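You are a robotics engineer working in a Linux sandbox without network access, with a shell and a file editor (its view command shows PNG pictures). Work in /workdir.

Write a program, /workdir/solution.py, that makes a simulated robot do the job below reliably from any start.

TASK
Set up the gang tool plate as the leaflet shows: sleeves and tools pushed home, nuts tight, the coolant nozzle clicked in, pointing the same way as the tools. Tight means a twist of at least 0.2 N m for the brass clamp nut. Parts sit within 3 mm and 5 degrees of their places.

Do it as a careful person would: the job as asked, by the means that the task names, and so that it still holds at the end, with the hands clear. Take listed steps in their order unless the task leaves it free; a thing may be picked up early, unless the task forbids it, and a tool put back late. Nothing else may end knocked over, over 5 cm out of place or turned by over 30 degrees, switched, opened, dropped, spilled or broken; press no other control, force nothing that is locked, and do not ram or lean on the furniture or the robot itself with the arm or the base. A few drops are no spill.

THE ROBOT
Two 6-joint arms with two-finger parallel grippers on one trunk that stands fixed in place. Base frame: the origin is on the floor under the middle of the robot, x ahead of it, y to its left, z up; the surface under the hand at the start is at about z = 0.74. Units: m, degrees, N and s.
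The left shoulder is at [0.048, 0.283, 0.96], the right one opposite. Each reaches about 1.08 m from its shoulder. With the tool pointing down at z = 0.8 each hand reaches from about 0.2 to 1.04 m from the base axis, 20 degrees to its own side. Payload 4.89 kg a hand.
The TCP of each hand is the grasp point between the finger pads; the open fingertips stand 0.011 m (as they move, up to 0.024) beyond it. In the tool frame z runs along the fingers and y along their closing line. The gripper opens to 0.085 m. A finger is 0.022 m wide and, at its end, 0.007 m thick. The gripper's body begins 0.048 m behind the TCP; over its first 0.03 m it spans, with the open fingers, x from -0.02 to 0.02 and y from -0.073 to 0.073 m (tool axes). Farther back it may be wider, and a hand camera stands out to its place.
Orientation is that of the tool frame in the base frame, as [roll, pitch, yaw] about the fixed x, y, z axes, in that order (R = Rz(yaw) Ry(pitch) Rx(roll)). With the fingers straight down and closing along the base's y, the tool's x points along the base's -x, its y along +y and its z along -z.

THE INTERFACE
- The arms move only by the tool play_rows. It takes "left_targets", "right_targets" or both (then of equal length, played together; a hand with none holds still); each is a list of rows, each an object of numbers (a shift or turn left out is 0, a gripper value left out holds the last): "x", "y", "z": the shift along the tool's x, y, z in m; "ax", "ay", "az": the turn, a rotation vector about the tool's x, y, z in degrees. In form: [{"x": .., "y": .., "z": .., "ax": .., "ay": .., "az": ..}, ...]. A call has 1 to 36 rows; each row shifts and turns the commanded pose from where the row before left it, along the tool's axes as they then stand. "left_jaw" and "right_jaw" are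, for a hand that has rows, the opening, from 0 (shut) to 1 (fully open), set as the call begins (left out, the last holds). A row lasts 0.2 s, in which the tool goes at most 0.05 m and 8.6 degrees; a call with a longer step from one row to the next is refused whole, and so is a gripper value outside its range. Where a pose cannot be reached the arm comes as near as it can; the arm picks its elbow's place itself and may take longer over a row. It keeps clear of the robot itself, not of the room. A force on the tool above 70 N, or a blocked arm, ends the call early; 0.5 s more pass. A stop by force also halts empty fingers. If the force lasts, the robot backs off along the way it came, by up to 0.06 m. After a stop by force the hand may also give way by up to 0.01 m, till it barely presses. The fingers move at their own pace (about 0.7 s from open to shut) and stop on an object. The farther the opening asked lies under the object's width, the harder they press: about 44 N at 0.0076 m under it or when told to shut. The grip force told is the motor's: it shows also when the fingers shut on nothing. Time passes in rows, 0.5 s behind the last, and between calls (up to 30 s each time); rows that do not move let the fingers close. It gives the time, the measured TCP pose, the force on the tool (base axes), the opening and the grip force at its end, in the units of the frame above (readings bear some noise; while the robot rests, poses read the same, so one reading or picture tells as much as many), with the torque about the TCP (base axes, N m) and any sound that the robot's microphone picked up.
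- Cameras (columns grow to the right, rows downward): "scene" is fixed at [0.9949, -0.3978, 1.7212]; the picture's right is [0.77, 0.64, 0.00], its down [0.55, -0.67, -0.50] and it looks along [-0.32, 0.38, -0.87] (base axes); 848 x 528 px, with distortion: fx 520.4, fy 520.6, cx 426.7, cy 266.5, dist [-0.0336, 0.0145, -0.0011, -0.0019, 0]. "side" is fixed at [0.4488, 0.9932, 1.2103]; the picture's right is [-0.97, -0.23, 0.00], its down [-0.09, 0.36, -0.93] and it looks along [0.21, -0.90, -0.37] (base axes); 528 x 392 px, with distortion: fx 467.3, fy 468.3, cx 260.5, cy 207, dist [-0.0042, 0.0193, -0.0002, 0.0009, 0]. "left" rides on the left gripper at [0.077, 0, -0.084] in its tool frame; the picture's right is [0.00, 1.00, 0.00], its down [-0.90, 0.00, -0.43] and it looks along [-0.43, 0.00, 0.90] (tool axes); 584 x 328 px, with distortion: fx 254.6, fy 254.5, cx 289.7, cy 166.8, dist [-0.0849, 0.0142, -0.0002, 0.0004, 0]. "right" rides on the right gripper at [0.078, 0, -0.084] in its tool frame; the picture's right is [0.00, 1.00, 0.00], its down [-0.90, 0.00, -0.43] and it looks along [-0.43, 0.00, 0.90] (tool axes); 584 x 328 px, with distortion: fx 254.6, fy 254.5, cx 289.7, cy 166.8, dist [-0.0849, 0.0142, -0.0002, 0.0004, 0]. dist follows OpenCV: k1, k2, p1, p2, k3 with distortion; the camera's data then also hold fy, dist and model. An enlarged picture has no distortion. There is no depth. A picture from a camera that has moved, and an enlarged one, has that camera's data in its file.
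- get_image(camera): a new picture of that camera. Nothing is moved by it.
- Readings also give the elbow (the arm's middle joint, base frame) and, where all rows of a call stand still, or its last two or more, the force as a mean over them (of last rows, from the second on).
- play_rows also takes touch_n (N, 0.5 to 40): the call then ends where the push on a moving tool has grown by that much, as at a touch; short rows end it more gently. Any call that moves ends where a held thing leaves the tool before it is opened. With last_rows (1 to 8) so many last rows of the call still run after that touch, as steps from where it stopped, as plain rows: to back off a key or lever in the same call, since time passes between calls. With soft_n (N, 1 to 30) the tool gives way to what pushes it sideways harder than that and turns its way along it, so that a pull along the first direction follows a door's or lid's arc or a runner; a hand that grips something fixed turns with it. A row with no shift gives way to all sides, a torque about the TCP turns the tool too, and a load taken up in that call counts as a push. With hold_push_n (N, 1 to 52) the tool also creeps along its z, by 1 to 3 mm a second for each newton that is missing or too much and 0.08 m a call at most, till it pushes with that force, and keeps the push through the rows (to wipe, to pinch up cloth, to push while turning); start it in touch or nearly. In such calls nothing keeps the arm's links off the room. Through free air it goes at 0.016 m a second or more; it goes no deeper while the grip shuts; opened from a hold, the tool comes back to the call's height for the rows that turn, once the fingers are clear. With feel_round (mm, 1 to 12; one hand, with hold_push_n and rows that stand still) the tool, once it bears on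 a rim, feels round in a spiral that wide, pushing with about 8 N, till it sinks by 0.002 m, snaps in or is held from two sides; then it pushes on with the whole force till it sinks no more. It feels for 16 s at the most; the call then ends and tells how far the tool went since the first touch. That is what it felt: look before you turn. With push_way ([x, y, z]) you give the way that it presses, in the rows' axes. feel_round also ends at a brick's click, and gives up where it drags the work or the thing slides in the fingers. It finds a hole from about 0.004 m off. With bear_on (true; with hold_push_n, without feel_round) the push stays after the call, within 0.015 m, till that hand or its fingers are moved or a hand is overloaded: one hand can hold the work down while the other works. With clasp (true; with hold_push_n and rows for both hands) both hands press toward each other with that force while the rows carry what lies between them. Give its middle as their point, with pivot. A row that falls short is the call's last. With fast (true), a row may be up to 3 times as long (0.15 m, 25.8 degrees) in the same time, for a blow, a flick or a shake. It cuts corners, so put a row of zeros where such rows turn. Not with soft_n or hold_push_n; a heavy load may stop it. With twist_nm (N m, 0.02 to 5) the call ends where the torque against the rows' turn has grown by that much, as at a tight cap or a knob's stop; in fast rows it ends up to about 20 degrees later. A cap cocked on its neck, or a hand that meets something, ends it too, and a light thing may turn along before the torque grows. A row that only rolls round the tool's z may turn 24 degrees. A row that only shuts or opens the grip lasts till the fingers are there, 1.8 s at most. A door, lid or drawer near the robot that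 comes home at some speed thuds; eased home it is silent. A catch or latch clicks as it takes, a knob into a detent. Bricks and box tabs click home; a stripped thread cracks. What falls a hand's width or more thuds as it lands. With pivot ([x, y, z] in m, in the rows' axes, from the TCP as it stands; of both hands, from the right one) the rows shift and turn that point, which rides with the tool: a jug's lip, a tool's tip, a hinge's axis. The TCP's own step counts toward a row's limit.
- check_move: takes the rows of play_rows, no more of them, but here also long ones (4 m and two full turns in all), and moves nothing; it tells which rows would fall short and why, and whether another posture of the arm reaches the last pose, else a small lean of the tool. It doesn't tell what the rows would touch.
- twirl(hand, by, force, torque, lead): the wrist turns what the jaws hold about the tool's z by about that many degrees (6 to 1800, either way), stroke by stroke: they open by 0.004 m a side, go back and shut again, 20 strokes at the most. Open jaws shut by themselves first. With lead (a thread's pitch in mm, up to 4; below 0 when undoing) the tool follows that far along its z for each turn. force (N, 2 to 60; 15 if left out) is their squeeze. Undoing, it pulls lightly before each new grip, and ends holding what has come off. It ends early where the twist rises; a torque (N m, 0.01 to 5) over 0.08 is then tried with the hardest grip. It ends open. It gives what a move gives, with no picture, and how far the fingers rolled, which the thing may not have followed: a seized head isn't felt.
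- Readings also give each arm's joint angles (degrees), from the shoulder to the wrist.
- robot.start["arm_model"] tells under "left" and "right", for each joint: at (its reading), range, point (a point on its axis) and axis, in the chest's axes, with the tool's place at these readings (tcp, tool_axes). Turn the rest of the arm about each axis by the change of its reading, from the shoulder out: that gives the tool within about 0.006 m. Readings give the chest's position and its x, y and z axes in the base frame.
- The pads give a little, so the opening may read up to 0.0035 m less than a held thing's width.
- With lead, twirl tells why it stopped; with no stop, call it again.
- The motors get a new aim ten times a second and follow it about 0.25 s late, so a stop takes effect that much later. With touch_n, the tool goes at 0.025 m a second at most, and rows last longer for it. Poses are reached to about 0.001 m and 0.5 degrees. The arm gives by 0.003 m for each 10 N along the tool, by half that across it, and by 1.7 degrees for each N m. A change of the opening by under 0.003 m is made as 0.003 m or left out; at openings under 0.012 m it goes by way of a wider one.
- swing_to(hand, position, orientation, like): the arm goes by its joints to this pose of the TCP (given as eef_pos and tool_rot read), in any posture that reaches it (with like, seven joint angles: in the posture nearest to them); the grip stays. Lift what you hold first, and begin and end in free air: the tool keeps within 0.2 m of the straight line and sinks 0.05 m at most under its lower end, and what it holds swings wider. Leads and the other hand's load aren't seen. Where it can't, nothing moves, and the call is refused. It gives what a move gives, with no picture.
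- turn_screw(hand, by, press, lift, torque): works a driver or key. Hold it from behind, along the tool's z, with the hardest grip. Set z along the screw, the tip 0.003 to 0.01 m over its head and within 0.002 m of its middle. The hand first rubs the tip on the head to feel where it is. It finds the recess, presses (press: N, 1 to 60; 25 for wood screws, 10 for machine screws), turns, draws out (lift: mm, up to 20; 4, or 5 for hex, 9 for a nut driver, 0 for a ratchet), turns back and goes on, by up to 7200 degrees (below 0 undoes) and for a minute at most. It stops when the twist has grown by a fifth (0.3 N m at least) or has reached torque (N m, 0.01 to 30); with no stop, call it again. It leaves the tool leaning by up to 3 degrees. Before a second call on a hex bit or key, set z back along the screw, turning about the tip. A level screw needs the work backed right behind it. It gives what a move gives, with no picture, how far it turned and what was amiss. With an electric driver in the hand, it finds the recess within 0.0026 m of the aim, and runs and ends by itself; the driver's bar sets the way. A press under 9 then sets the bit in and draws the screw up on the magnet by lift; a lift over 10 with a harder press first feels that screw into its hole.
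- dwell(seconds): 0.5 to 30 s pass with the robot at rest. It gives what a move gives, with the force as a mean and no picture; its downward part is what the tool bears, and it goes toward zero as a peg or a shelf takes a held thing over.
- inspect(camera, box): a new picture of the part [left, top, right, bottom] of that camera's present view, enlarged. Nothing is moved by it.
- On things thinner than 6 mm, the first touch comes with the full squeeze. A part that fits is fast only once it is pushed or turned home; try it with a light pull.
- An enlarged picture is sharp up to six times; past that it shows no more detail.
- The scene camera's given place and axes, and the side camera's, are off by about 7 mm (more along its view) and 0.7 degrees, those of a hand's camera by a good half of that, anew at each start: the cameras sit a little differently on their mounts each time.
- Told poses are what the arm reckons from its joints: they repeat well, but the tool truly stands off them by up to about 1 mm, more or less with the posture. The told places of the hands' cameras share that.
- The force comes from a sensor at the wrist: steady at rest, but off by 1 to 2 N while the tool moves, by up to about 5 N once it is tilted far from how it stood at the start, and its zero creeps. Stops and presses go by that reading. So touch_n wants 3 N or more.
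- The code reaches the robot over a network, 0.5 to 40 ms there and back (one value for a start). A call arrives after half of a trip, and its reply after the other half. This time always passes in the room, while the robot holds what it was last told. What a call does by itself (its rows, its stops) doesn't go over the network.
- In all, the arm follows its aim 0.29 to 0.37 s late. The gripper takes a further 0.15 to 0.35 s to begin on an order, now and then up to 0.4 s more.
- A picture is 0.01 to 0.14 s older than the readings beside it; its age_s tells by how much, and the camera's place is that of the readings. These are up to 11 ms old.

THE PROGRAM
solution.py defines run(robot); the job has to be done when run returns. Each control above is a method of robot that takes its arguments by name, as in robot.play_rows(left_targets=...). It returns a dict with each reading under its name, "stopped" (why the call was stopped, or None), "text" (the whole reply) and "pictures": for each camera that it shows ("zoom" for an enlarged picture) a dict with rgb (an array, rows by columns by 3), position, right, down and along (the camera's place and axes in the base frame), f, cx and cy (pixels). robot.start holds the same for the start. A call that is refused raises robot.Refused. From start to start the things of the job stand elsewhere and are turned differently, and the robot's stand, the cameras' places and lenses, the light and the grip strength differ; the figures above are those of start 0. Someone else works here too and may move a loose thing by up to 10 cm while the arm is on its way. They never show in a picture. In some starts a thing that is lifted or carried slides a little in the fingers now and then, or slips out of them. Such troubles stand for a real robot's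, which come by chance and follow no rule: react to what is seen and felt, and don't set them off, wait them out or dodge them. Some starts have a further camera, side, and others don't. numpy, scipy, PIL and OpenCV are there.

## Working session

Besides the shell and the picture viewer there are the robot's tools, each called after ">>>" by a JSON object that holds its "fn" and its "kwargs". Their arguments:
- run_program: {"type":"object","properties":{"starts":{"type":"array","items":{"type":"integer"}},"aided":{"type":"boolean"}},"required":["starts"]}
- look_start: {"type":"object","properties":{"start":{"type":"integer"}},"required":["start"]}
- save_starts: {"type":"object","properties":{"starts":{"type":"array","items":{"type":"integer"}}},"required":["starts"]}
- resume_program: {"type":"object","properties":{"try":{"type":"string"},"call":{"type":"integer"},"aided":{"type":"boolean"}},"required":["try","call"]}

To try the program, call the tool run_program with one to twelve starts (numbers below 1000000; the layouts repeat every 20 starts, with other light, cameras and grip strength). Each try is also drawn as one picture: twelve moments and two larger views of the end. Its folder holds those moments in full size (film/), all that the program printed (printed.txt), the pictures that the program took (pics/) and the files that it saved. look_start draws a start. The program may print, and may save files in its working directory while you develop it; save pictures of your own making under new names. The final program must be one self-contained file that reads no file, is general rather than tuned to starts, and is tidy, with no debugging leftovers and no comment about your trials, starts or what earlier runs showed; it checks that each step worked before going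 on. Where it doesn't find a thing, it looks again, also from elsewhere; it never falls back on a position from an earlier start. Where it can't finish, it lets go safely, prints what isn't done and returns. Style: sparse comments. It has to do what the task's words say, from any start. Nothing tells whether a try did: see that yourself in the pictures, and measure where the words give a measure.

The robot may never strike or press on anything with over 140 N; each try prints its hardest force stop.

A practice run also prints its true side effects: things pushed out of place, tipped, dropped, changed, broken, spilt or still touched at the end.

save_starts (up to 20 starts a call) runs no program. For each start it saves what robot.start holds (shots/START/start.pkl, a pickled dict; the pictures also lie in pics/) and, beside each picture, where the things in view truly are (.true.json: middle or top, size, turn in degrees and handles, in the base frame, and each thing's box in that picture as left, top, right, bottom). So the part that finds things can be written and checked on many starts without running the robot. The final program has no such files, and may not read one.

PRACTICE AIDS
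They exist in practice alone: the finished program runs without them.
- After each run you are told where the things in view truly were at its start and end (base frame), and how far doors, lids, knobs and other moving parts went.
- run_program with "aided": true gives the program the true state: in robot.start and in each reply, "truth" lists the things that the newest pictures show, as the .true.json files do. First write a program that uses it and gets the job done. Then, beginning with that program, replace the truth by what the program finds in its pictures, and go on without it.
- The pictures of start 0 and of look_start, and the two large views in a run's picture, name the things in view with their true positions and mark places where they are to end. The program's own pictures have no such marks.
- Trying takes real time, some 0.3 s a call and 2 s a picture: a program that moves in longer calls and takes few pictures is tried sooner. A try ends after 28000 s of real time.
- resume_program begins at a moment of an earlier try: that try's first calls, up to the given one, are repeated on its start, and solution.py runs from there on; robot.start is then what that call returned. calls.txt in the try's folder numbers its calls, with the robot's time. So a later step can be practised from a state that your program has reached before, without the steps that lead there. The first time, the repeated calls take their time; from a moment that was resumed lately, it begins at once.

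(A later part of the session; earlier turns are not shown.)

```bash
cd /workdir && cat src/c_arm.py src/d_colour.py
```

```text
# ---------------------------------------------------------------- arms

def posture(side, T):
    """The arm's heading, wrist roll, stretch (m short of straight) and wrist points; None if out of reach."""
    base = np.array([0.06, 0.42 * side, 0.96])
    wrist = T[:3, 3] - 0.242 * T[:3, 2]
    d = wrist - base
    radius = np.hypot(d[0], d[1])
    if radius < 0.28:
        return None
    way = heading(d) + side * np.degrees(np.arcsin(0.134 / radius))
    across = level(way + 90)
    link = np.cross(T[:3, 2], across)
    if np.linalg.norm(link) < 0.45:
        return None
    link = unit(link)
    inner = wrist - 0.1 * link
    housing = inner + 0.134 * side * across
    spare = 0.817 - np.linalg.norm(housing - base)
    roll = np.degrees(np.arctan2(np.cross(-link, T[:3, 0]) @ -T[:3, 2], -link @ T[:3, 0]))
    if spare < 0.003 or abs(roll) > 171:
        return None
    return way, roll, spare, np.array([wrist, inner, housing])


class Arm:
    def __init__(self, rig, name):
        self.rig, self.name, self.side = rig, name, 1 if name == "left" else -1
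        self.aim = self.pose
        self.correction = np.eye(4)
        self.tare = np.zeros(3)             # the force that is read in free air
        self.kind = self.hold = None        # what the hand holds, and how
        picture = rig.robot.start["pictures"][name]
        self.lens = View(picture)
        self.mount = inv(self.pose) @ self.lens.told

    def reading(self, key):
        return self.rig.last[f"{self.name}_{key}"]

    @property
    def pose(self):
        R = Rotation.from_euler("xyz", self.reading("tool_rot"), degrees=True).as_matrix()
        return pose(self.reading("eef_pos"), R)

    @property
    def width(self):
        return float(np.clip(self.reading("grip_width"), 0, 0.086))

    @property
    def force(self):
        return np.array(self.reading("force"), float)

    @property
    def holding(self):
        return self.hold is not None and -0.005 < self.width - self.hold.width < 0.003

    @property
    def held(self):
        return self.pose @ self.hold.G

    def reaches(self, T):
        return posture(self.side, T) is not None

    def route(self, A, B, speed=0.04, spin=8.0):
        """Poses from A to B, turning the way that the wrist allows."""
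        ends = posture(self.side, A), posture(self.side, B)
        yaw = rotvec(B[:3, :3] @ A[:3, :3].T)[2]
        if None not in ends:
            yaw = ends[1][0] + ends[1][1] - ends[0][0] - ends[0][1]
        rest = rotvec(A[:3, :3].T @ turn(Z, -yaw) @ B[:3, :3])
        whole = np.linalg.norm(A[:3, :3].T @ Z * yaw + rest)
        if np.linalg.norm(rest) > 5:
            whole = abs(yaw) + np.linalg.norm(rest)
        n = int(max(1, np.ceil(np.linalg.norm(B[:3, 3] - A[:3, 3]) / speed), np.ceil(whole / spin)))
        return [pose(A[:3, 3] + t * (B[:3, 3] - A[:3, 3]),
                     turn(Z, t * yaw) @ A[:3, :3] @ turn(rest, t * np.linalg.norm(rest)))
                for t in np.arange(1, n + 1) / n]

    def play(self, poses, jaw=None, **options):
        """Plays the poses as rows; gives the reason if the call was stopped."""
        if jaw is not None:
            options[f"{self.name}_jaw"] = float(np.clip(jaw / OPEN, 0, 1))
        for first in range(0, len(poses), 36):
            path = [self.aim] + poses[first:first + 36]
            steps = [inv(A) @ B for A, B in zip(path, path[1:])]
            rows = [dict(zip(("x", "y", "z", "ax", "ay", "az"), np.r_[T[:3, 3], rotvec(T[:3, :3])].round(7).tolist()))
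                    for T in steps]
            stopped = self.rig.call("play_rows", **{f"{self.name}_targets": rows}, **options)["stopped"]
            self.aim = path[-1]
            if stopped:
                self.aim, row = self.pose, re.search(r"row (\d+).*on the row's line", stopped)
                if row and int(row[1]) < len(path):
                    A, B = path[int(row[1]) - 1:int(row[1]) + 1]
                    way = unit(B[:3, 3] - A[:3, 3])
                    if np.linalg.norm(difference(A, B)[3:]) < 0.005:
                        self.aim = shifted(B, way * ((self.aim[:3, 3] - B[:3, 3]) @ way))
                return stopped
        return None

    def astray(self, T):
        error = difference(self.pose, T)
        return np.linalg.norm(error[:3]) > 0.004 or np.linalg.norm(error[3:]) > 0.02

    def resync(self):
        self.aim = self.pose

    def move(self, *stations, speed=0.04, spin=8.0, **options):
        poses = [self.aim]
        for T in stations:
            if not np.allclose(T, poses[-1], atol=1e-6):
                poses += poses[-1:] * (len(poses) > 1) + self.route(poses[-1], T, speed, spin)
        return self.play(poses[1:] or poses, **options)

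    def shift(self, d, **options):
        return self.move(shifted(self.aim, d), **options)

    def grip(self, width):
        self.play([self.aim], jaw=width)

    def settle(self, point, target, approach, tolerance=0.00025):
        """Brings a point of the tool's frame onto target; small errors need a run-up along approach."""
        for _ in range(3):
            error = target - apply(self.pose, point)
            if np.linalg.norm(error - approach * (error @ approach)) < tolerance and abs(error @ approach) < 0.001:
                return
            goal = shifted(self.aim, error)
            if self.play([shifted(goal, -0.004 * approach), shifted(goal, -0.002 * approach), goal]):
                raise Trouble("the hand was stopped while lining up")

    def view(self, around=None):
        """A picture from the hand's camera, enlarged to the given points if there are any."""
        if around is None:
            picture = self.rig.robot.get_image(camera=self.name)["pictures"][self.name]
        else:
            self.lens.T = self.pose @ self.mount
            uv, size = self.lens.project(around), self.lens.size
            r2 = np.minimum((((uv - self.lens.centre) / self.lens.f) ** 2).sum(1, keepdims=True), 2.0)
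            uv = np.clip(self.lens.centre + (uv - self.lens.centre) * (1 - 0.075 * r2), 0, size)
            share = np.clip(((np.ptp(uv, axis=0) + 24) / size).max(), 0.2, 1.0)
            corner = np.clip((uv.min(0) + uv.max(0) - share * size) / 2, 0, size * (1 - share))
            box = np.round(np.r_[corner, corner + share * size]).astype(int).tolist()
            picture = self.rig.robot.inspect(camera=self.name, box=box)["pictures"]["zoom"]
        return View(picture, self.correction, self.pose, self.width)


class Rig:
    def __init__(self, robot):
        self.robot, self.last, self.clicked = robot, robot.start, False
        self.left, self.right = Arm(self, "left"), Arm(self, "right")
        self.arms = [self.left, self.right]

    def call(self, control, **arguments):
        try:
            self.last = getattr(self.robot, control)(**arguments)
        except self.robot.Refused as refusal:
            raise Trouble(f"{control} was refused: {refusal}") from None
        self.clicked |= any(word in self.last["text"] for word in ("snap", "click"))
        return self.last


# ---------------------------------------------------------------- finding parts

# Each kind's coloured patch (mm): colour, middle, least and most half-width, how far the middle may be misjudged.
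PATCHES = {
    "nozzle": ("blue", (7, 0, 64), 3, 13, 16), "blue": ("blue", (0, 0, -7), 3, 15, 4),
    "red": ("red", (0, 0, -7), 3, 15, 4), "green": ("green", (0, 0, -7), 2.5, 15, 4),
    "sleeve": ("bronze", (0, 0, 6), 5, 20, 10), "nut": ("gold", (0, 0, 11), 4, 19, 6),
    "yellow": ("gold", (0, 0, -7), 4, 19, 4), "holder": ("dark", (0, 0, 20), 14, 48, 14),
}
PAINTED = {"nozzle": Shape(), "holder": HOLDER, "nut": NUT, "sleeve": SLEEVE,
           **{colour: Shape().rod((0, 0, -13.7), (0, 0, -0.3), 19.6) for colour in TOOLS}}
PAINTED["nozzle"].solids = [NOZZLE.solids[i] for i in (2, 4, 5, 6)]
SKINS = {kind: shape.points(0.003) for kind, shape in PAINTED.items()}
CORES = {kind: np.vstack([apply(F, grid((X, h[0] / 2, h[0] / 2), (Y, h[1] / 2, h[1] / 2), (Z, 0.7 * h[2], 0.003)))
                          for F, h, _ in shape.solids]) for kind, shape in SHAPES.items()}


class Part:
    """A loose part: at rest on a level floor, in its cradle, or askew against something."""

    def __init__(self, kind, T, floor=TABLE, cradled=False, askew=False):
        self.kind, self.shape, self.T, self.floor = kind, SHAPES[kind], T, floor
        self.cradled, self.askew = cradled, askew

    def at(self, T):
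        if self.askew and self.kind not in ("holder", "nozzle"):
            T = pose(T[:3, 3], turn(Z, heading(T[:3, 2])) @ turn(Y, angle(T[:3, 2], Z)))
        return Part(self.kind, T, self.floor, self.cradled, self.askew)

    @property
    def middle(self):
        return apply(self.T, self.shape.hull().mean(0))

    @property
    def patch(self):
        return apply(self.T, np.array(PATCHES[self.kind][1]) * MM)

    @property
    def spins(self):
        """Whether it looks the same however it is turned on its support."""
        return self.kind != "holder" and abs(self.T[2, 2]) > 0.9

    @property
    def guesses(self):
        """Its pose and those that look much alike: a tool reversed, an upright hose leaning either way."""
        if self.kind == "nozzle" and self.T[2, 0] > 0.7:
            return [self.T @ pose(R=turn(Z, a)) for a in range(-30, 31, 5)]
        return [self.T] + [self.T @ END_FOR_END] * (self.kind in TOOLS)

    @property
    def slack(self):
        """How far it may be from its reckoned pose, given that it rests on something."""
        if self.askew:
            return 10, 10, 0.3, 1, 1, 8
        height, tilt = (0.4, 0.3) if self.cradled or self.kind in ("holder", "nut") else (0.8, 2.5)
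        if self.kind == "nozzle":
            height, tilt = 0.03, 1.0
        return 10, 10, height, tilt, tilt, 0.01 if self.spins else 8


def painted_share(view, kind, T, screen=None, least=0.6):
    """How much of a part's coloured patch shows that colour; None if too little of it is in view."""
    P = apply(T, SKINS[kind][~SHAPES[kind].hides(apply(inv(T), view.eye), SKINS[kind], -0.0004)])
    uv = view.project(P)
    shown = view.inside(uv, 0) & (view.sample(uv, view.own_hand.astype(np.float32)) < 0.5)
    if screen is not None:
        shown &= ~screen.hides(view.eye, P, -0.0002)
    if shown.mean() < least:
        return None
    mask = widened(view.masks[PATCHES[kind][0]], int(np.ceil(0.0007 * view.f / np.linalg.norm(P[0] - view.eye))))
    return view.sample(uv[shown], mask.astype(np.float32)).mean()


def blotches(view, mask, least, most, ground, blind):
    """Middles of the patches of a mask that have a part's size, lie on the ground and are in full view."""
    mask = cv2.morphologyEx(mask.astype(np.uint8), cv2.MORPH_CLOSE, np.ones((3, 3), np.uint8))
    count, labels, stats, centres = cv2.connectedComponentsWithStats(mask)
    depth = cv2.distanceTransform(mask, cv2.DIST_L2, 3)
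    for k in range(1, count):
        at = view.on_level(centres[k], TABLE + 0.015)[0]
        if stats[k, 4] < 12 or not (0.28 < at[0] < 1.15 and abs(at[1]) < 0.82):
            continue
        patch, scale = labels == k, view.f * MM / ((at - view.eye) @ view.T[:3, 2])
        if not least <= depth[patch].max() / scale <= most or (patch & blind).any():
            continue
        if ground[widened(patch, int(min(12 * scale, 25))) & ~widened(patch, 3)].mean() > 0.35:
            weight = cv2.GaussianBlur(patch.astype(np.float32), (0, 0), 14 * scale)
            yield view.on_level(cv2.minMaxLoc(weight)[3], TABLE + 0.015)[0]


def filled_share(view, kind, T):
    """How much of a part's picture shows neither table nor wood."""
    uv = view.project(apply(T, CORES[kind]))
    return (1 - view.sample(uv, view.bare))[view.inside(uv, 0)].sum() / len(uv)


def rated(views, part, screen, reach=0.003, slack=None):
    """A part fitted to the views from where it is thought to be, and a score for its edges and colours."""
    T, score = fit(views, part.shape, part.T, slack or part.slack, reach=reach, screen=screen)
    painted = np.mean([painted_share(view, part.kind, T, screen, 0.4) or 0.0 for view in views])
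    filled = np.mean([filled_share(view, part.kind, T) for view in views])
    return part.at(T), score * min(1.0, painted / 0.5) * min(1.0, filled / 0.85)


def polished(view, part, screen):
    """The best of the fits that start near the part's pose."""
    found = [rated([view], part, screen)]
    if found[0][1] < 0.8:
        centre, shifts = pose(part.middle), grid((X, 0.004, 0.001), (Y, 0.004, 0.001))
        for guess, yaw in itertools.product(part.guesses, [0] if part.spins else (0, -3, 3, -6, 6)):
            T = slide(view, part.shape, centre @ pose(R=turn(Z, yaw)) @ inv(centre) @ guess, shifts, 0.001, screen)[0]
            found.append(rated([view], part.at(T), screen))
    return max(found, key=lambda fitted: fitted[1])


def density(view, kind, at):
    """The mask of a kind's colour, blurred to the size that its patch has at this place."""
    colour, _, _, size, _ = PATCHES[kind]
    return cv2.GaussianBlur(view.masks[colour].astype(np.float32), (0, 0), 0.4 * size * view.scale(at))


def patch_pixel(view, kind, at):
    near = cv2.circle(np.zeros(view.rgb.shape[:2], np.uint8), np.round(view.project(at)[0]).astype(int).tolist(),
                      int(14 * view.scale(at)), 1, -1)
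    return cv2.minMaxLoc(density(view, kind, at), near)[3]


def ways_to_rest(kind, floors):
    cradled = [(CRADLE, TABLE, True)] * (TABLE + BOARD in floors and kind in BORED)
    return cradled + [(rest, floor, False) for rest in RESTS[kind] for floor in floors]


def settled(part, floors):
    """The resting part that an askew one is as good as, else that one itself."""
    for rest, floor, cradled in ways_to_rest(part.kind, floors):
        up, centre = part.T[:3, :3] @ rest[2, :3], pose(part.middle)
        T = centre @ pose(R=swing(up, Z)) @ inv(centre) @ part.T
        drop = T[2, 3] - floor - rest[2, 3]
        if angle(up, Z) < 5 and abs(drop) < 0.003:
            return Part(part.kind, shifted(T, -drop * Z), floor, cradled)
    return part


def recognise(view, kind, at, floors, screen):
    """The best reading of the patch near this place as a resting part of this kind, and its score."""
    _, patch, _, _, play = PATCHES[kind]
    shape, best, uv = SHAPES[kind], (Part(kind, pose(at)), 0.0), patch_pixel(view, kind, at)
    shifts = grid((X, play * MM, 0.002), (Y, play * MM, 0.002))
    ways = ways_to_rest(kind, floors)
    for rest, floor, cradled in ways:
        middle = apply(rest, np.array(patch) * MM)
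        x, y, _ = view.on_level(uv, floor + middle[2])[0]
        tried = []
        for yaw in [0] if Part(kind, rest).spins else range(0, 360, 6):
            T, merit = slide(view, shape, flat(x, y, yaw, floor) @ shifted(rest, -middle * (1, 1, 0)), shifts, 0.002, screen)
            tried.append((T, merit * filled_share(view, kind, T)))
        tops = [tried[k] for k in range(len(tried)) if tried[k][1] >= max(tried[k - 1][1], tried[(k + 1) % len(tried)][1])]
        fits = [rated([view], Part(kind, T, floor, cradled), screen) for T, _ in sorted(tops, key=lambda top: -top[1])[:6]]
        part, score = max(fits, key=lambda fitted: fitted[1])
        if 0.25 < score < 0.8:
            part, score = polished(view, part, screen)
        score *= 1.0 if rest is ways[0][0] else 0.82
        if score > best[1]:
            best = part, score
        if best[1] > 0.8 or cradled and best[1] > 0.56:
            break
    return best


def joined(mask, uv, gap, radius):
    """Some of the pixels of a mask that hang together with this one, across small gaps."""
    labels = cv2.connectedComponents(widened(mask, int(gap)).astype(np.uint8))[1]
    pixels = np.argwhere((labels == labels[uv[::-1]]) & mask)[:, ::-1]
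    pixels = np.vstack([uv, pixels[np.linalg.norm(pixels - uv, axis=1) < radius]])
    return pixels[::len(pixels) // 100 + 1]


def silhouette(view, kind, at, screen):
    """The middle of the patch near this place, and far points behind all that hangs together with it."""
    uv, scale = patch_pixel(view, kind, at), view.scale(at)
    painted = joined(view.masks[PATCHES[kind][0]], uv, 2 * scale, 50 * scale)
    solid = widened(~widened((view.bare > 0) | view.own_hand, int(scale)), int(scale))
    behind = view.on_level(joined(solid, uv, scale, 65 * scale), TABLE)
    behind = np.vstack([view.on_level(painted[::2], TABLE), behind[~screen.hides(view.eye, behind, 0.002)]])
    return painted.mean(0), 2 * behind - view.eye


def slants(kind):
    """Ways in which a part may be tipped out of its rests."""
    found = {}
    for rest, way, tilt in itertools.product(RESTS[kind][:3], (90, 270, 0, 180), (0, 12, 24, 38)):
        R = turn(level(way), tilt) @ rest[:3, :3]
        found.setdefault(tuple(R[2].round(1)) if kind in ("holder", "nozzle") else round(angle(R[2], Z) / 11), R)
    return found.values()


def recognise_askew(views, kind, at, screen):
    """The best reading of a patch in two views as a part at any height and slant, and its score."""
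    (first, second), shape, centre = views, SHAPES[kind], pose(np.array(PATCHES[kind][1]) * MM)
    uv, behind = silhouette(first, kind, at, screen)
    ray = np.vstack([first.on_level(uv, TABLE + height) for height in np.arange(0.008, 0.08, 0.001)])
    at = ray[second.sample(second.project(ray), density(second, kind, at)).argmax()]
    uv, behind_too = silhouette(second, kind, at, screen)
    at, sight = ray[np.linalg.norm(second.project(ray) - uv, axis=1).argmin()], unit(at - first.eye)

    def covering(T):
        return np.mean([shape.hides(apply(inv(T), view.eye), apply(inv(T), P), 0.002).mean()
                        for view, P in zip(views, (behind, behind_too))])

    seeds, fits, luck = [], [], np.random.default_rng(0)
    for R, yaw, depth in itertools.product(slants(kind), range(0, 360, 6), (-0.005, 0, 0.005)):
        T = pose(at + depth * sight, turn(Z, yaw) @ R) @ inv(centre)
        P = apply(T, CLOUDS[kind])
        spill = np.mean([view.sample(view.project(P), view.bare) for view in views])
        seeds.append(((spill - 1) * covering(T) * (P[:, 2].min() > TABLE - 0.006), Part(kind, T, askew=True)))
    parents = [part for _, part in by_cost(seeds)[:80]]
    for spread in (0.3, 1.5, 1, 1, 0.5):
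        for parent in parents:
            step = np.r_[luck.normal(0, 0.0012, 3) + luck.normal(0, 0.002) * sight, luck.normal(0, 0.05, 3)]
            start = parent.at(nudged(parent.T @ centre, spread * step) @ inv(centre))
            part, score = rated(views, start, screen, 0.002, (10, 10, 10, 8, 8, 8))
            fits.append((-score * covering(part.T) ** 2, part, score))
        fits, leaders = by_cost(fits), []
        for _, part, _ in fits:
            if all(np.linalg.norm(difference(part.T, other.T)[3:]) > 0.2 for other in leaders[:4]):
                leaders.append(part)
        parents = 5 * leaders[:4] + 10 * leaders[:1]
    return fits[0][1:]
```

```bash
cd /workdir && cat src/b_vision.py | sed -n 1,120p; cat src/e_bench.py
```

```text
# ---------------------------------------------------------------- pictures and edge fitting

def widened(mask, cells):
    disc = cv2.getStructuringElement(cv2.MORPH_ELLIPSE, (2 * cells + 1, 2 * cells + 1))
    return cv2.dilate(mask.astype(np.uint8), disc) > 0


def table_colour(rgb):
    """The colour in which a picture shows the green table top."""
    ratio = rgb / rgb[..., 1:2]
    green = ((abs(ratio[..., 0] - 0.81) < 0.13) & (abs(ratio[..., 2] - 0.9) < 0.1)
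             & (rgb[..., 1] > np.clip(0.65 * np.percentile(rgb[..., 1], 75), 22, 70)))
    return np.median(rgb[green], axis=0) if green.mean() > 0.03 else np.array([108.0, 128.0, 114.0])


def smoothed(rgb):
    """The picture with less grain, and brightened if it is dim."""
    smooth = cv2.GaussianBlur(rgb.astype(np.float32), (0, 0), 0.8)
    gain = float(np.clip(90 / table_colour(smooth[::3, ::3] + 1)[1], 1, 3.5))
    return smooth if gain == 1 else gain * cv2.GaussianBlur(rgb.astype(np.float32), (0, 0), 0.8 * gain ** 0.4)


def colours(rgb):
    """Masks of the colours that matter, with the light's cast taken out by way of the table top."""
    table = table_colour(rgb)
    hue, saturation, value = cv2.split(cv2.cvtColor((rgb * (np.array([0.84, 1.0, 0.89]) / table)).astype(np.float32),
                                                    cv2.COLOR_RGB2HSV))

    def tint(low, high, least, most=1.1, dimmest=0.3):
        return ((hue - low) % 360 < (high - low) % 360) & (saturation > least) & (saturation < most) & (value > dimmest)

    masks = {"table": tint(105, 180, 0.075, 0.32, 0.5), "gold": tint(35, 66, 0.58), "bronze": tint(12, 35, 0.62),
             "wood": tint(24, 48, 0.25, 0.6), "red": tint(335, 10, 0.55, dimmest=0.25),
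             "blue": tint(200, 250, 0.5, dimmest=0.25), "green": tint(105, 175, 0.38, dimmest=0.35)}
    glare = tint(42, 78, 0.12, dimmest=1.65)
    masks["gold"] |= glare
    masks["wood"] &= ~glare
    labels = cv2.connectedComponents(widened(masks["bronze"] | masks["wood"], 1).astype(np.uint8))[1]
    metal = np.bincount(labels.ravel(), masks["bronze"].ravel()) > 0.3 * np.bincount(labels.ravel())
    masks["bronze"] |= masks["wood"] & metal[labels]            # bronze that mirrors the table looks like wood
    masks["wood"] &= ~masks["bronze"]
    masks["dark"] = (value < 0.78) & (saturation < 0.42) & ~tint(105, 180, 0.075, 0.32, 0.36) & ~masks["wood"]
    masks["pale"] = (value >= 0.62) & (saturation < 0.25) & ~masks["table"]
    return masks


class View:
    """A picture without distortion, with its camera's pose and the hand that is in front of it."""

    def __init__(self, picture, correction=None, tool=None, width=OPEN):
        rgb = np.ascontiguousarray(picture["rgb"])
        self.f, self.centre = float(picture["f"]), np.array([picture["cx"], picture["cy"]], float)
        if "dist" in picture:
            K = np.array([[self.f, 0, self.centre[0]], [0, self.f, self.centre[1]], [0, 0, 1]])
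            lens = K.copy()
            lens[1, 1] = picture.get("fy", self.f)
            maps = cv2.initUndistortRectifyMap(lens, np.array(picture["dist"], float), None, K,
                                               rgb.shape[1::-1], cv2.CV_32FC1)
            rgb = cv2.remap(rgb, *maps, cv2.INTER_CUBIC, borderMode=cv2.BORDER_REPLICATE)
        self.rgb, self.size = rgb, np.array(rgb.shape[1::-1])
        self.smooth, self.blurs = smoothed(rgb), {}
        u, _, vt = np.linalg.svd(np.stack([picture[k] for k in ("right", "down", "along")], 1))
        self.told = pose(picture["position"], u @ vt)
        self.T = self.told if correction is None else self.told @ correction
        self.tool, self.width = tool, width
        self.screen = Shape() if tool is None else Shape().add(finger_shape(width), tool)

    @property
    def eye(self):
        return self.T[:3, 3]

    def own_hand(self):
        return self.covered(finger_shape(self.width).box((0, 0, -66), (40, 146, 36)), self.tool, 5)

    def carries(self, shape, T):
        """Counts a held part as a piece of the hand."""
        self.screen.add(shape, T, edges=False)
        self.own_hand |= self.covered(shape, T, 6)

    def masks(self):
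        return colours(self.smooth + 1)

    def bare(self):
        gleam = int(self.f / 70)
        bronze = ~widened(~widened(self.masks["bronze"], gleam), gleam)
        return (self.masks["table"] | self.masks["wood"] & ~bronze).astype(np.float32)

    def blurred(self, sigma):
        sigma = round(2 * sigma) / 2
        if sigma not in self.blurs:
            self.blurs[sigma] = cv2.GaussianBlur(self.smooth, (0, 0), sigma)
        return self.blurs[sigma]

    def project(self, P):
        C = (np.atleast_2d(P) - self.eye) @ self.T[:3, :3]
        return self.f * C[:, :2] / np.maximum(C[:, 2:], 1e-3) + self.centre

    def scale(self, at):
        """Pixels for each mm at this place."""
        return self.f * MM / np.linalg.norm(at - self.eye)

    def on_level(self, uv, z):
        uv = np.atleast_2d(uv)
        d = np.c_[(uv - self.centre) / self.f, np.ones(len(uv))] @ self.T[:3, :3].T
        return self.eye + d * ((z - self.eye[2]) / np.minimum(d[:, 2:], -1e-3))

    def inside(self, uv, margin=3):
        return ((uv >= margin) & (uv <= self.size - 1 - margin)).all(-1)

    def sample(self, uv, image=None):
        uv = np.asarray(uv, np.float32)
        grid = uv.reshape(len(uv), -1, 2)
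        values = cv2.remap(self.smooth if image is None else image, grid, None, cv2.INTER_LINEAR,
                           borderMode=cv2.BORDER_REPLICATE)
        return values.reshape(uv.shape[:-1] + values.shape[2:])


# ---------------------------------------------------------------- what is on the bench

CELL = 0.005
CELLS = np.stack(np.meshgrid(np.arange(0.22, 1.3, CELL), np.arange(-0.85, 0.87, CELL), [TABLE],
                             indexing="ij"), -1)[:, :, 0]
EASEL_CLOUD = EASEL.points(0.012)
EASEL_CLOUD = EASEL_CLOUD[EASEL_CLOUD[:, 2] > -0.001]


def seen(views, masks):
    """The cells of the table's plane that lie in the mask in any of the views."""
    layer = np.zeros(CELLS.shape[:2], bool)
    for view, mask in zip(views, masks):
        uv = view.project(CELLS.reshape(-1, 3)).reshape(*layer.shape, 2)
        layer |= view.inside(uv) & (view.sample(uv, (mask & ~view.own_hand).astype(np.float32)) > 0.6)
    return layer


def bare_table(views):
    table = seen(views, (view.masks["table"] for view in views))
    return cv2.morphologyEx(table.astype(np.uint8), cv2.MORPH_OPEN, np.ones((2, 2))) > 0


def share(layer, yaw, *boxes):
    """For each cell, the mean of a map over boxes (x0, x1, y0, y1 in mm) laid there at this yaw."""
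    r = int(np.ceil(max(np.hypot(max(-b[0], b[1]), max(-b[2], b[3])) for b in boxes) * MM / CELL))
    i, j = np.mgrid[-r:r + 1, -r:r + 1] * CELL / MM
    c, s, _ = level(yaw)
    u, v = c * i + s * j, c * j - s * i
    kernel = np.any([(u >= x0) & (u <= x1) & (v >= y0) & (v <= y1) for x0, x1, y0, y1 in boxes], axis=0)
    return cv2.filter2D(layer.astype(np.float32), -1, (kernel / kernel.sum()).astype(np.float32),
                        borderType=cv2.BORDER_REPLICATE)


def peaks(merits, yaws, least, count, spacing):
    """The best places, well apart, in maps of merit for each yaw."""
    merit, which = np.max(merits, axis=0), np.argmax(merits, axis=0)
    for _ in range(count):
        at = np.unravel_index(merit.argmax(), merit.shape)
        if merit[at] < least:
            return
        yield flat(*CELLS[at][:2], yaws[which[at]])
        merit[np.linalg.norm(CELLS - CELLS[at], axis=-1) < spacing] = -1


def within(T, P, boxes):
    """Whether any of the points lies in one of the boxes (mm) of the frame T."""
    u, v, _ = apply(inv(T), P).T / MM
    return any(((u >= x0) & (u <= x1) & (v >= y0) & (v <= y1)).any() for x0, x1, y0, y1 in boxes)


class Hand:
    """The hand at some opening, with what it holds, for checks of room."""

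    def __init__(self, width, load=None, G=None):
        self.shape = hand_shape(width)
        ends = finger_shape(width)
        self.body = np.vstack(self.shape.corners()[len(ends.solids):])
        if load is not None:
            self.shape.add(load, G, edges=False)
            ends.add(load, G, edges=False)
        self.ends = ends.hull()
        hull = self.shape.hull()
        self.low, self.high = hull.min(0) - 0.03, hull.max(0) + 0.03

    def room(self, arm, T, cloud, floor=0.0008):
        """The gap to the nearest obstacle, up to 2 cm; below zero where the pose can't be taken."""
        stance = posture(arm.side, T)
        if stance is None or stance[3][:, 2].min() < TABLE + 0.12:
            return -1.0
        if apply(T, self.ends)[:, 2].min() < TABLE + floor or apply(T, self.body)[:, 2].min() < TABLE + floor + 0.008:
            return -1.0
        local = (cloud[:, :3] - T[:3, 3]) @ T[:3, :3]
        near = ((local > self.low) & (local < self.high)).all(1)
        gap = (self.shape.distance(local[near]) - cloud[near, 3]).min(initial=0.02)
        tall = cloud[cloud[:, 2] > stance[3][:, 2].min() - 0.09, :3]
        return min(gap, np.linalg.norm(tall[:, None] - stance[3], axis=-1).min(initial=1.0) - 0.07)


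@functools.lru_cache(maxsize=64)
def empty_hand(width):
    return Hand(width)


def passing_hand(*widths):
    """The empty hand on its way between two openings: nothing may come between its fingers."""
    gap = Shape().box((0, 0, fingertip(min(widths)) / MM - 30), (22, max(widths) / MM + 14, 60))
    hand = Hand(max(widths))
    hand.shape.add(gap, np.eye(4), edges=False)
    return hand


def padded(P, pad):
    return np.c_[P, np.full(len(P), pad)]


class Bench:
    def __init__(self):
        self.plate = None
        self.mounted = {}           # (kind, station): pose on the plate
        self.loose = []
        self.cradles = []           # the parts as they lay in them
        self.disturbed = False      # whether parts may have fallen or been knocked
        self.easels = []
        self.top = self.free = np.zeros(CELLS.shape[:2], bool)
        self.fixed = np.zeros((0, 4))

    def seat(self, kind, station):
        return self.plate @ seat(kind, station, self.mounted.get(("holder", station)))

    def assembly(self, *without):
        shape = Shape().add(PLATE, np.eye(4))
        for step, T in self.mounted.items():
            if step not in without:
                shape.add(SHAPES[step[0]], T)
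        return shape

    def screen(self, around, without=None, plate=True):
        """The known things that may hide something at this place."""
        shape = Shape()
        for part in self.loose:
            if part is not without and np.linalg.norm(part.T[:3, 3] - around) < 0.25:
                shape.add(part.shape, part.T, edges=False)
        if plate and self.plate is not None and np.linalg.norm(self.plate[:3, 3] - around) < 0.3:
            shape.add(self.assembly(), self.plate, edges=False)
        return shape

    def cloud(self, target=None, movable=True, plate=True, near=None, on_board=True, radius=0.14):
        """Points on the obstacles other than the target, each with the gap that it asks for."""
        fixed = self.fixed
        if on_board and target is not None:
            coarse = (np.linalg.norm(fixed[:, :3] - target.middle, axis=1) < 0.075) & (fixed[:, 3] == 0)
            if not target.cradled and target.floor != TABLE + BOARD:
                coarse &= (fixed[:, 2] > TABLE + 2 * BOARD) & any(apart(c.T, target.T) < 0.11 for c in self.cradles)
            posts = [padded(apply(c.T, POSTS[c.kind]), 0.0005) for c in self.cradles if not target.cradled]
            fixed = np.vstack([fixed[~coarse]] + posts)
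        clouds = [fixed] + [padded(apply(part.T, CLOUDS[part.kind]), 0.0025) for part in self.loose
                            if part is not target and (movable or part.cradled)]
        if plate and self.plate is not None:
            clouds.append(padded(apply(self.plate, CLOUDS["plate"]), 0.0003))
            clouds += [padded(apply(self.plate @ T, CLOUDS[kind]), 0.0003) for (kind, _), T in self.mounted.items()]
        cloud = np.vstack(clouds)
        if near is not None:
            cloud = cloud[np.linalg.norm(cloud[:, :2] - near[:2], axis=1) < radius + 2 * (cloud[:, 2] - TABLE)]
        return cloud

    def known_pixels(self, view, grow=3, holders=True):
        things = [(part.shape, part.T) for part in self.loose] + [(EASEL, T) for T in self.easels]
        if self.plate is not None:
            things += [(SHAPES[kind], self.plate @ T) for (kind, _), T in self.mounted.items() if holders or kind != "holder"]
        mask = np.zeros(view.rgb.shape[:2], bool)
        for shape, T in things:
            mask |= view.covered(shape, T)
        return widened(mask, grow)

    def floors(self, view, at):
        """The heights of what a part at this place may lie on."""
        around = view.project(ring(at, 0.028) + ring(at, 0.04))
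        floors = [floor for floor, colour in ((TABLE + BOARD, "wood"), (TABLE, "table"))
                  if view.sample(around, view.masks[colour].astype(np.float32)).mean() > 0.2]
        if self.plate is not None and within(self.plate, [at], [(-165, 165, -45, 45)]):
            floors.append(TABLE + 0.016)
        return floors or [TABLE]

    def read(self, view, kinds, at, known, second_view):
        """The likeliest part of these kinds at a place in a close view, and its score."""
        floors, screen = self.floors(view, at), self.screen(at, known)
        found = [] if known is None else [polished(view, known, screen)]
        if not found or found[0][1] < 0.75:
            found += [recognise(view, kind, at, floors, screen) for kind in kinds]
        part, score = max(found, key=lambda reading: reading[1])
        sure = self.borne(part) and score > (0.6 if part.cradled else 0.74)
        other = self.disturbed and not sure and second_view()
        if not other:
            return part, score
        found = [rated([view, other], part, screen) for part, _ in found]
        least = max((score for part, score in found if self.borne(part)), default=0.0) + 0.1
        for kind in kinds:
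            part, score = recognise_askew([view, other], kind, at, screen)
            lowest = apply(part.T, part.shape.hull())[:, 2].min()
            part.floor = max((floor for floor in floors if floor < lowest + 0.004), default=TABLE)
            found.append((settled(part, floors), score * (score > least and TABLE - 0.008 < lowest < TABLE + 0.065)))
        return max(found, key=lambda reading: reading[1])

    def borne(self, part):
        """False for a part that is read as lying in a cradle where there is none."""
        return not part.cradled or any(
            (c.kind == "sleeve") == (part.kind == "sleeve") and np.linalg.norm(c.patch - part.patch) < 0.008
            and abs(c.T[:3, 2] @ part.T[:3, 2]) > 0.975 for c in self.cradles)

    def chart(self, views):
        """Maps the free table top, the easels, the plate and all else from overlapping wide views."""
        table, wood = bare_table(views), seen(views, (view.masks["wood"] for view in views))
        _, labels, stats, _ = cv2.connectedComponentsWithStats(table.astype(np.uint8))
        cells = np.argwhere(labels == 1 + stats[1:, 4].argmax())[:, ::-1].astype(np.int32)
        self.top = cv2.fillConvexPoly(np.zeros(table.shape, np.uint8), cv2.convexHull(cells), 1) > 0
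        self.find_easels(views, seen(views, (view.masks["pale"] for view in views)) & ~table, table)
        self.find_plate(views)
        known = [self.known_pixels(view, 4) for view in views]
        if self.plate is not None:
            known = [mask | view.covered(PLATE, self.plate, 4) for view, mask in zip(views, known)]
        other = seen(views, (~mask for mask in known)) & ~table
        other = cv2.morphologyEx(other.astype(np.uint8), cv2.MORPH_OPEN, np.ones((3, 3))) > 0
        self.free = self.top & ~other
        clutter = other & widened(self.top, 6)
        board = widened(~widened(~widened(wood, 4), 16), 22)
        clouds = [padded(CELLS[cells] + height * Z, 0.0) for cells, height in (
            (clutter, BOARD), (clutter & ~(board & widened(table, 3)), 0.028), (clutter & ~widened(wood, 3), 0.042))]
        for T in self.easels:
            clouds.append(padded(apply(T, EASEL_CLOUD), 0.008))
            u, v, _ = np.moveaxis(apply(inv(T), CELLS), -1, 0)
            self.free &= ~((u > -0.005) & (abs(v) < 0.22))
        ahead = self.easels[0] if self.easels else flat(0, 0, 0)
        back = apply(inv(ahead), CELLS[self.top])[:, 0].max()
        wall = grid((Y, 1.0, 0.025), (Z, 0.3, 0.025)) + (back + 0.005, 0, 0.3)
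        self.fixed = np.vstack(clouds + [padded(apply(ahead, wall), 0.01)])

    def find_easels(self, views, pale, table):
        yaws = np.arange(-36, 37, 3)
        merits = [share(pale, yaw, (5, 110, -205, 205)) - share(pale, yaw, (-25, -5, -205, 205))
                  + 0.5 * share(table, yaw, (-25, -5, -205, 205), (0, 40, 220, 240), (0, 40, -240, -220)) for yaw in yaws]
        self.easels = []
        for T in peaks(merits, yaws, 1.05, 2, 0.3):
            if T[0, 3] > 0.65:
                showing = sorted(views, key=lambda view: -len(view.outline(EASEL, T)[0]))[:3]
                self.easels.append(fit(showing, EASEL, T, (8, 8, 0.1, 0.01, 0.01, 2), reach=0.01)[0])

    def find_plate(self, views):
        solid = seen(views, (~view.masks["wood"] for view in views)) & ~bare_table(views) & self.top
        solid &= seen(views, (view.masks["pale"] for view in views)) | ~seen(views, (view.masks["wood"] for view in views))
        for T in self.easels:
            u, v, _ = np.moveaxis(apply(inv(T), CELLS), -1, 0)
            solid = solid & ~((u > 0) & (abs(v) < 0.24))
        yaws, best = np.arange(0, 180, 3), (None, 0.5)
        rim = [(-175, 175, 43, 60), (-175, 175, -60, -43), (163, 180, -43, 43), (-180, -163, -43, 43)]
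        merits = [share(solid, yaw, (-152, 152, -32, 32)) - 0.6 * share(solid, yaw, *rim) for yaw in yaws]
        for guess in [self.plate] * (self.plate is not None) + list(peaks(merits, yaws, 0.5, 5, 0.12)):
            for T in (guess, guess @ pose(R=turn(Z, 180))):
                showing = sorted(views, key=lambda view: -view.outline(PLATE, T)[3].sum())[:3]
                found = [self.fit_plate(view, T, 0.03, 6) for view in showing]
                score = np.mean([score for _, score in found])
                if score > best[1]:
                    best = max(found, key=lambda f: f[1])[0], score
            if best[1] > 0.72:
                break
        self.plate = best[0]
        if self.plate is not None:
            self.loose = [part for part in self.loose
                          if self.assembly().distance(apply(inv(self.plate) @ part.T, CORES[part.kind])).min() > -0.003]

    def fit_plate(self, view, T, play, turns):
        """The plate's pose in a view, sought within play (m) and turns (degrees) of T, and its score."""
        shape, screen, step = self.assembly(), self.screen(T[:3, 3], plate=False), max(0.001, play / 15)
        shifts = grid((T[:3, 0], play, step), (T[:3, 1], 0.6 * play, step))
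        tried = [slide(view, shape, T @ pose(R=turn(Z, yaw)), shifts, step, screen)
                 for yaw in np.arange(-turns, turns + 0.1, 1.0)]
        starts = [T] + [start for start, _ in sorted(tried, key=lambda found: -found[1])[:3]]
        slack = (play / MM / 5, play / MM / 5, 1, 0.1, 0.1, 2)
        fits = [fit([view], shape, start, slack, reach=2 * step, screen=screen, prior=T) for start in starts]
        found, score = max(fits, key=lambda fitted: fitted[1] - 0.04 * min(1.0, apart(fitted[0], T) / 0.002))
        hand = pose(view.tool[:3, 3])
        found = hand @ pose(R=swing(found[:3, 2], Z)) @ inv(hand) @ found       # the camera's tilt is about the pads
        return flat(found[0, 3], found[1, 3], heading(found[:3, 0])), score

    def fit_holder(self, view, station, *without):
        """Follows how a holder, with what it carries, has turned on its stud."""
        key, stud = ("holder", station), pose(np.array((*STUD_HOLE, 22)) * MM)
        riders = [step for step in self.mounted if step[1] == station and step[0] not in ("nut", "nozzle")]
        shape, before = Shape(), self.mounted[key]
        for step in riders:
            if step not in without:
                shape.add(SHAPES[step[0]], inv(before @ stud) @ self.mounted[step])
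        screen = Shape().add(self.assembly(*(set(riders) - set(without))), self.plate, edges=False)
        start = self.plate @ pose((seat(*key) @ stud)[:3, 3], before[:3, :3])
        T, score = max((fit([view], shape, start @ pose(R=turn(Z, a)), (0.3, 0.3, 0.3, 0.05, 0.05, 1.2), None, 0.0015,
                            screen, start) for a in (0, -1.5, 1.5)), key=lambda found: found[1])
        if score > 0.45:
            T = inv(self.plate) @ T
            now = flat(*T[:2, 3], heading(T[:3, 0]), (before @ stud)[2, 3]) @ inv(stud)
            for step in riders:
                self.mounted[step] = now @ inv(before) @ self.mounted[step]
        return score
```

```bash
cd /workdir && cat dev/st.py dev/ed.py dev/hook.py mk.sh dev/S.sh; ls runs/028_start93/*.pkl | tail -30
```

```text
exec(open('/workdir/dev/sh.py').read())
def state(name):
    S=pickle.load(open(os.path.join('/workdir/runs',name),'rb')); b=Bench(); b.__dict__.update(S['bench']); b.loose=[Part(*p) for p in b.loose]; b.cradles=[Part(*p) for p in b.cradles]
    arms=[]
    for n,m in zip(('left','right'),S['aim']):
        a=Arm.__new__(Arm); a.name=n; a.side=1 if n=='left' else -1; a.aim=m; a.kind=a.hold=None; arms.append(a)
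    return b,Planner(b,arms),arms
class Ed:
    def __init__(s,p): s.p='/workdir/src/'+p; s.s=open(s.p).read()
    def rep(s,a,b):
        assert s.s.count(a)==1,(s.s.count(a),a); s.s=s.s.replace(a,b); return s
    def span(s,a,b,new):
        assert s.s.count(a)==1,(s.s.count(a),a); i=s.s.index(a); j=s.s.index(b,i+1) if b else len(s.s); s.s=s.s[:i]+new+s.s[j:]; return s
    def save(s): open(s.p,'w').write(s.s)


import pickle, os, time as _time
DBG={'n':0,'job':None,'t0':_time.time()}
LOGF=open('log.txt','w')
def fmt(T): return str(np.round(T[:3,3]*1e3,1))+str(np.round(Rotation.from_matrix(T[:3,:3]).as_euler('xyz',degrees=True),1))
np.set_printoptions(suppress=True,linewidth=200)
def save_view(view,tag='v',**k):
    DBG['n']+=1; name='%03d_%s'%(DBG['n'],tag)
    d={k:v for k,v in view.__dict__.items() if k not in('smooth','screen','blurs','own_hand','masks','bare')}
    d['rgb']=cv2.imencode('.png',d['rgb'])[1]; d['extra']=k
    pickle.dump(d,open(name+'.pkl','wb'))
    return name[:3]
def _txt(a):
    if isinstance(a,Part): return f'{a.kind}{fmt(a.T)}{"C" if a.cradled else a.floor}{"A"*a.askew}'
    if isinstance(a,np.ndarray):
        if a.shape==(4,4): return fmt(a)
        if a.shape==(6,): return str(np.round(a[:3]*1e3,1))+str(np.round(np.degrees(a[3:]),1))
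        return str(a.round(3))
    if isinstance(a,(float,np.floating)): return '%.3g'%a
    return str(a).replace('\n',' / ')
def _state(job):
    b=job.bench
    return dict(bench=dict(b.__dict__,loose=[(p.kind,p.T,p.floor,p.cradled,p.askew) for p in b.loose],cradles=[(p.kind,p.T,p.floor,p.cradled) for p in b.cradles]),done=list(job.done),cal=[a.correction for a in job.rig.arms],
                aim=[a.aim for a in job.rig.arms],load=[(a.kind,a.hold and tuple(a.hold)) for a in job.rig.arms])
def LOG(tag,*a,view=None,**k):
    job=DBG['job']; n='   '
    if tag=='survey':
        n=','.join(save_view(v,'wide') for v in a[1] if not hasattr(v,'saved') and not setattr(v,'saved',1)); a=(dict(job.missing()),job.bench.plate,*job.bench.easels)
    if view is not None:
        b=job.bench; k['scene']=dict(plate=b.plate,mounted=dict(b.mounted),loose=[(p.kind,p.T) for p in b.loose],held=[(x.kind,x.held) for x in job.rig.arms if x.hold is not None])
        k['args']=[(x.kind,x.T,x.floor,x.cradled) if isinstance(x,Part) else x for x in a]; n=save_view(view,tag,**k)
    if tag in('survey','pick','detour','plate_move','trouble','moved'): pickle.dump(_state(job),open('state_%d.pkl'%DBG['calls'],'wb'))
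    print(n,'c%d t%.0f'%(DBG['calls'],job.rig.last['t']),tag,*[_txt(x) for x in a],file=LOGF,flush=True)
class _Count:
    def __init__(s,r): s._r=r; DBG['calls']=0
    def __getattr__(s,k):
        v=getattr(s._r,k)
        if k in('start','Refused'): return v
        def f(**kw):
            DBG['calls']+=1; return v(**kw)
        return f
import warnings; warnings.simplefilter('ignore')
def run(robot):
    robot=_Count(robot)
    if 'pictures' not in robot.start or 'left' not in robot.start['pictures'] or RESUME:
        robot.start['pictures']={h:robot.get_image(camera=h)['pictures'][h] for h in ('left','right')}
    job=DBG['job']=Job(robot)
    if RESUME:
        S=pickle.load(open(RESUME,'rb')); job.bench.__dict__.update(S['bench']); job.bench.loose=[Part(*p) for p in job.bench.loose]; job.bench.cradles=[Part(*p) for p in job.bench.cradles]; job.done=set(S['done'])
        for a,c,m,l in zip(job.rig.arms,S['cal'],S['aim'],S['load']): a.correction=c; a.aim=m; a.kind=l[0]; a.hold=l[1] and Hold(*l[1])
        job.calibrate=lambda arm:None
    if ONLY:
        job.done={s for s in STEPS if s[0] not in ONLY}; rv=job.review; job.review=lambda steps:rv([s for s in steps if s[0] in ONLY])
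    real_attempt=job.attempt
    def attempt(*a):
        if (_time.time()-DBG['t0']>LIMIT or sum(job.failures.values())>MAXFAIL) and not isinstance(a[0],Arm): job.failures[a[0]]+=99; print('dev limit'); return
        return real_attempt(*a)
    job.attempt=attempt
    try: job.run()
    finally: print('calls',DBG['calls'],'t',job.rig.last['t'],'real',round(_time.time()-DBG['t0']),'fail',{(f'{k[0][:3]}{k[1]}' if isinstance(k,tuple) and len(k)==2 else 'stage' if isinstance(k,tuple) else 'arm'):round(v,1) for k,v in job.failures.items() if v})
RESUME=ONLY=None
LIMIT=9000
MAXFAIL=12
#!/bin/bash
cd /workdir; cat src/[a-y]_*.py dev/hook.py > solution.py
[ -n "$1" ] && echo "RESUME='/workdir/runs/$1'" >> solution.py
python -m pyflakes solution.py 2>/dev/null | grep -v redefinition; python -c "import ast;ast.parse(open('solution.py').read())"; wc -l solution.py
# S RUN [c0 c1]: compact log, pokes folded
S(){ python - "$@" <<'P'
import sys,re
a,b=(int(sys.argv[2]),int(sys.argv[3])) if len(sys.argv)>2 else (0,1e9); pk=[]
for l in open(f'/workdir/runs/{sys.argv[1]}/log.txt'):
    m=re.match(r'([\d,]*) +c(\d+) t\d+ (\w+) (.*)',l)
    if not m or not a<=int(m[2])<=b: continue
    t=re.sub(r"\('(\w+)', (\d)\)",r'\1\2',m[4]); t=re.sub(r'-0\.(?=[ \]])','0',t); t=re.sub(r'\.(?=[ \]])','',t); t=re.sub(r' +',' ',t).replace('[ ','[').replace(' ]',']')
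    if m[3]=='poke':
        x=re.findall(r'-?\d+\.?\d*(?:e-?\d+)?',t.split(' ',1)[1]); pk.append('%.1f,%.1f:%.1f'%(float(x[0]),float(x[1]),float(x[3]))); continue
    if pk: print('  pokes',' '.join(pk)); pk=[]
    if m[3]=='plate' and float(t.split()[0])>.6 and len(sys.argv)<5: continue
    if m[3] in('reach_in',) and len(sys.argv)<5 and abs(float(t.split()[0]))<.002: continue
    print(m[1][:3],'c'+m[2],m[3],t[:120])
if pk: print('  pokes',' '.join(pk))
P
}
runs/028_start93/272_plate.pkl
runs/028_start93/273_measure.pkl
runs/028_start93/state_104.pkl
runs/028_start93/state_137.pkl
runs/028_start93/state_178.pkl
runs/028_start93/state_206.pkl
runs/028_start93/state_242.pkl
runs/028_start93/state_311.pkl
runs/028_start93/state_352.pkl
runs/028_start93/state_389.pkl
runs/028_start93/state_424.pkl
runs/028_start93/state_459.pkl
runs/028_start93/state_498.pkl
runs/028_start93/state_542.pkl
runs/028_start93/state_586.pkl
runs/028_start93/state_59.pkl
runs/028_start93/state_628.pkl
runs/028_start93/state_672.pkl
runs/028_start93/state_677.pkl
runs/028_start93/state_705.pkl
runs/028_start93/state_707.pkl
runs/028_start93/state_738.pkl
runs/028_start93/state_74.pkl
runs/028_start93/state_767.pkl
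runs/028_start93/state_794.pkl
runs/028_start93/state_796.pkl
runs/028_start93/state_827.pkl
runs/028_start93/state_856.pkl
runs/028_start93/state_883.pkl
runs/028_start93/state_885.pkl
```

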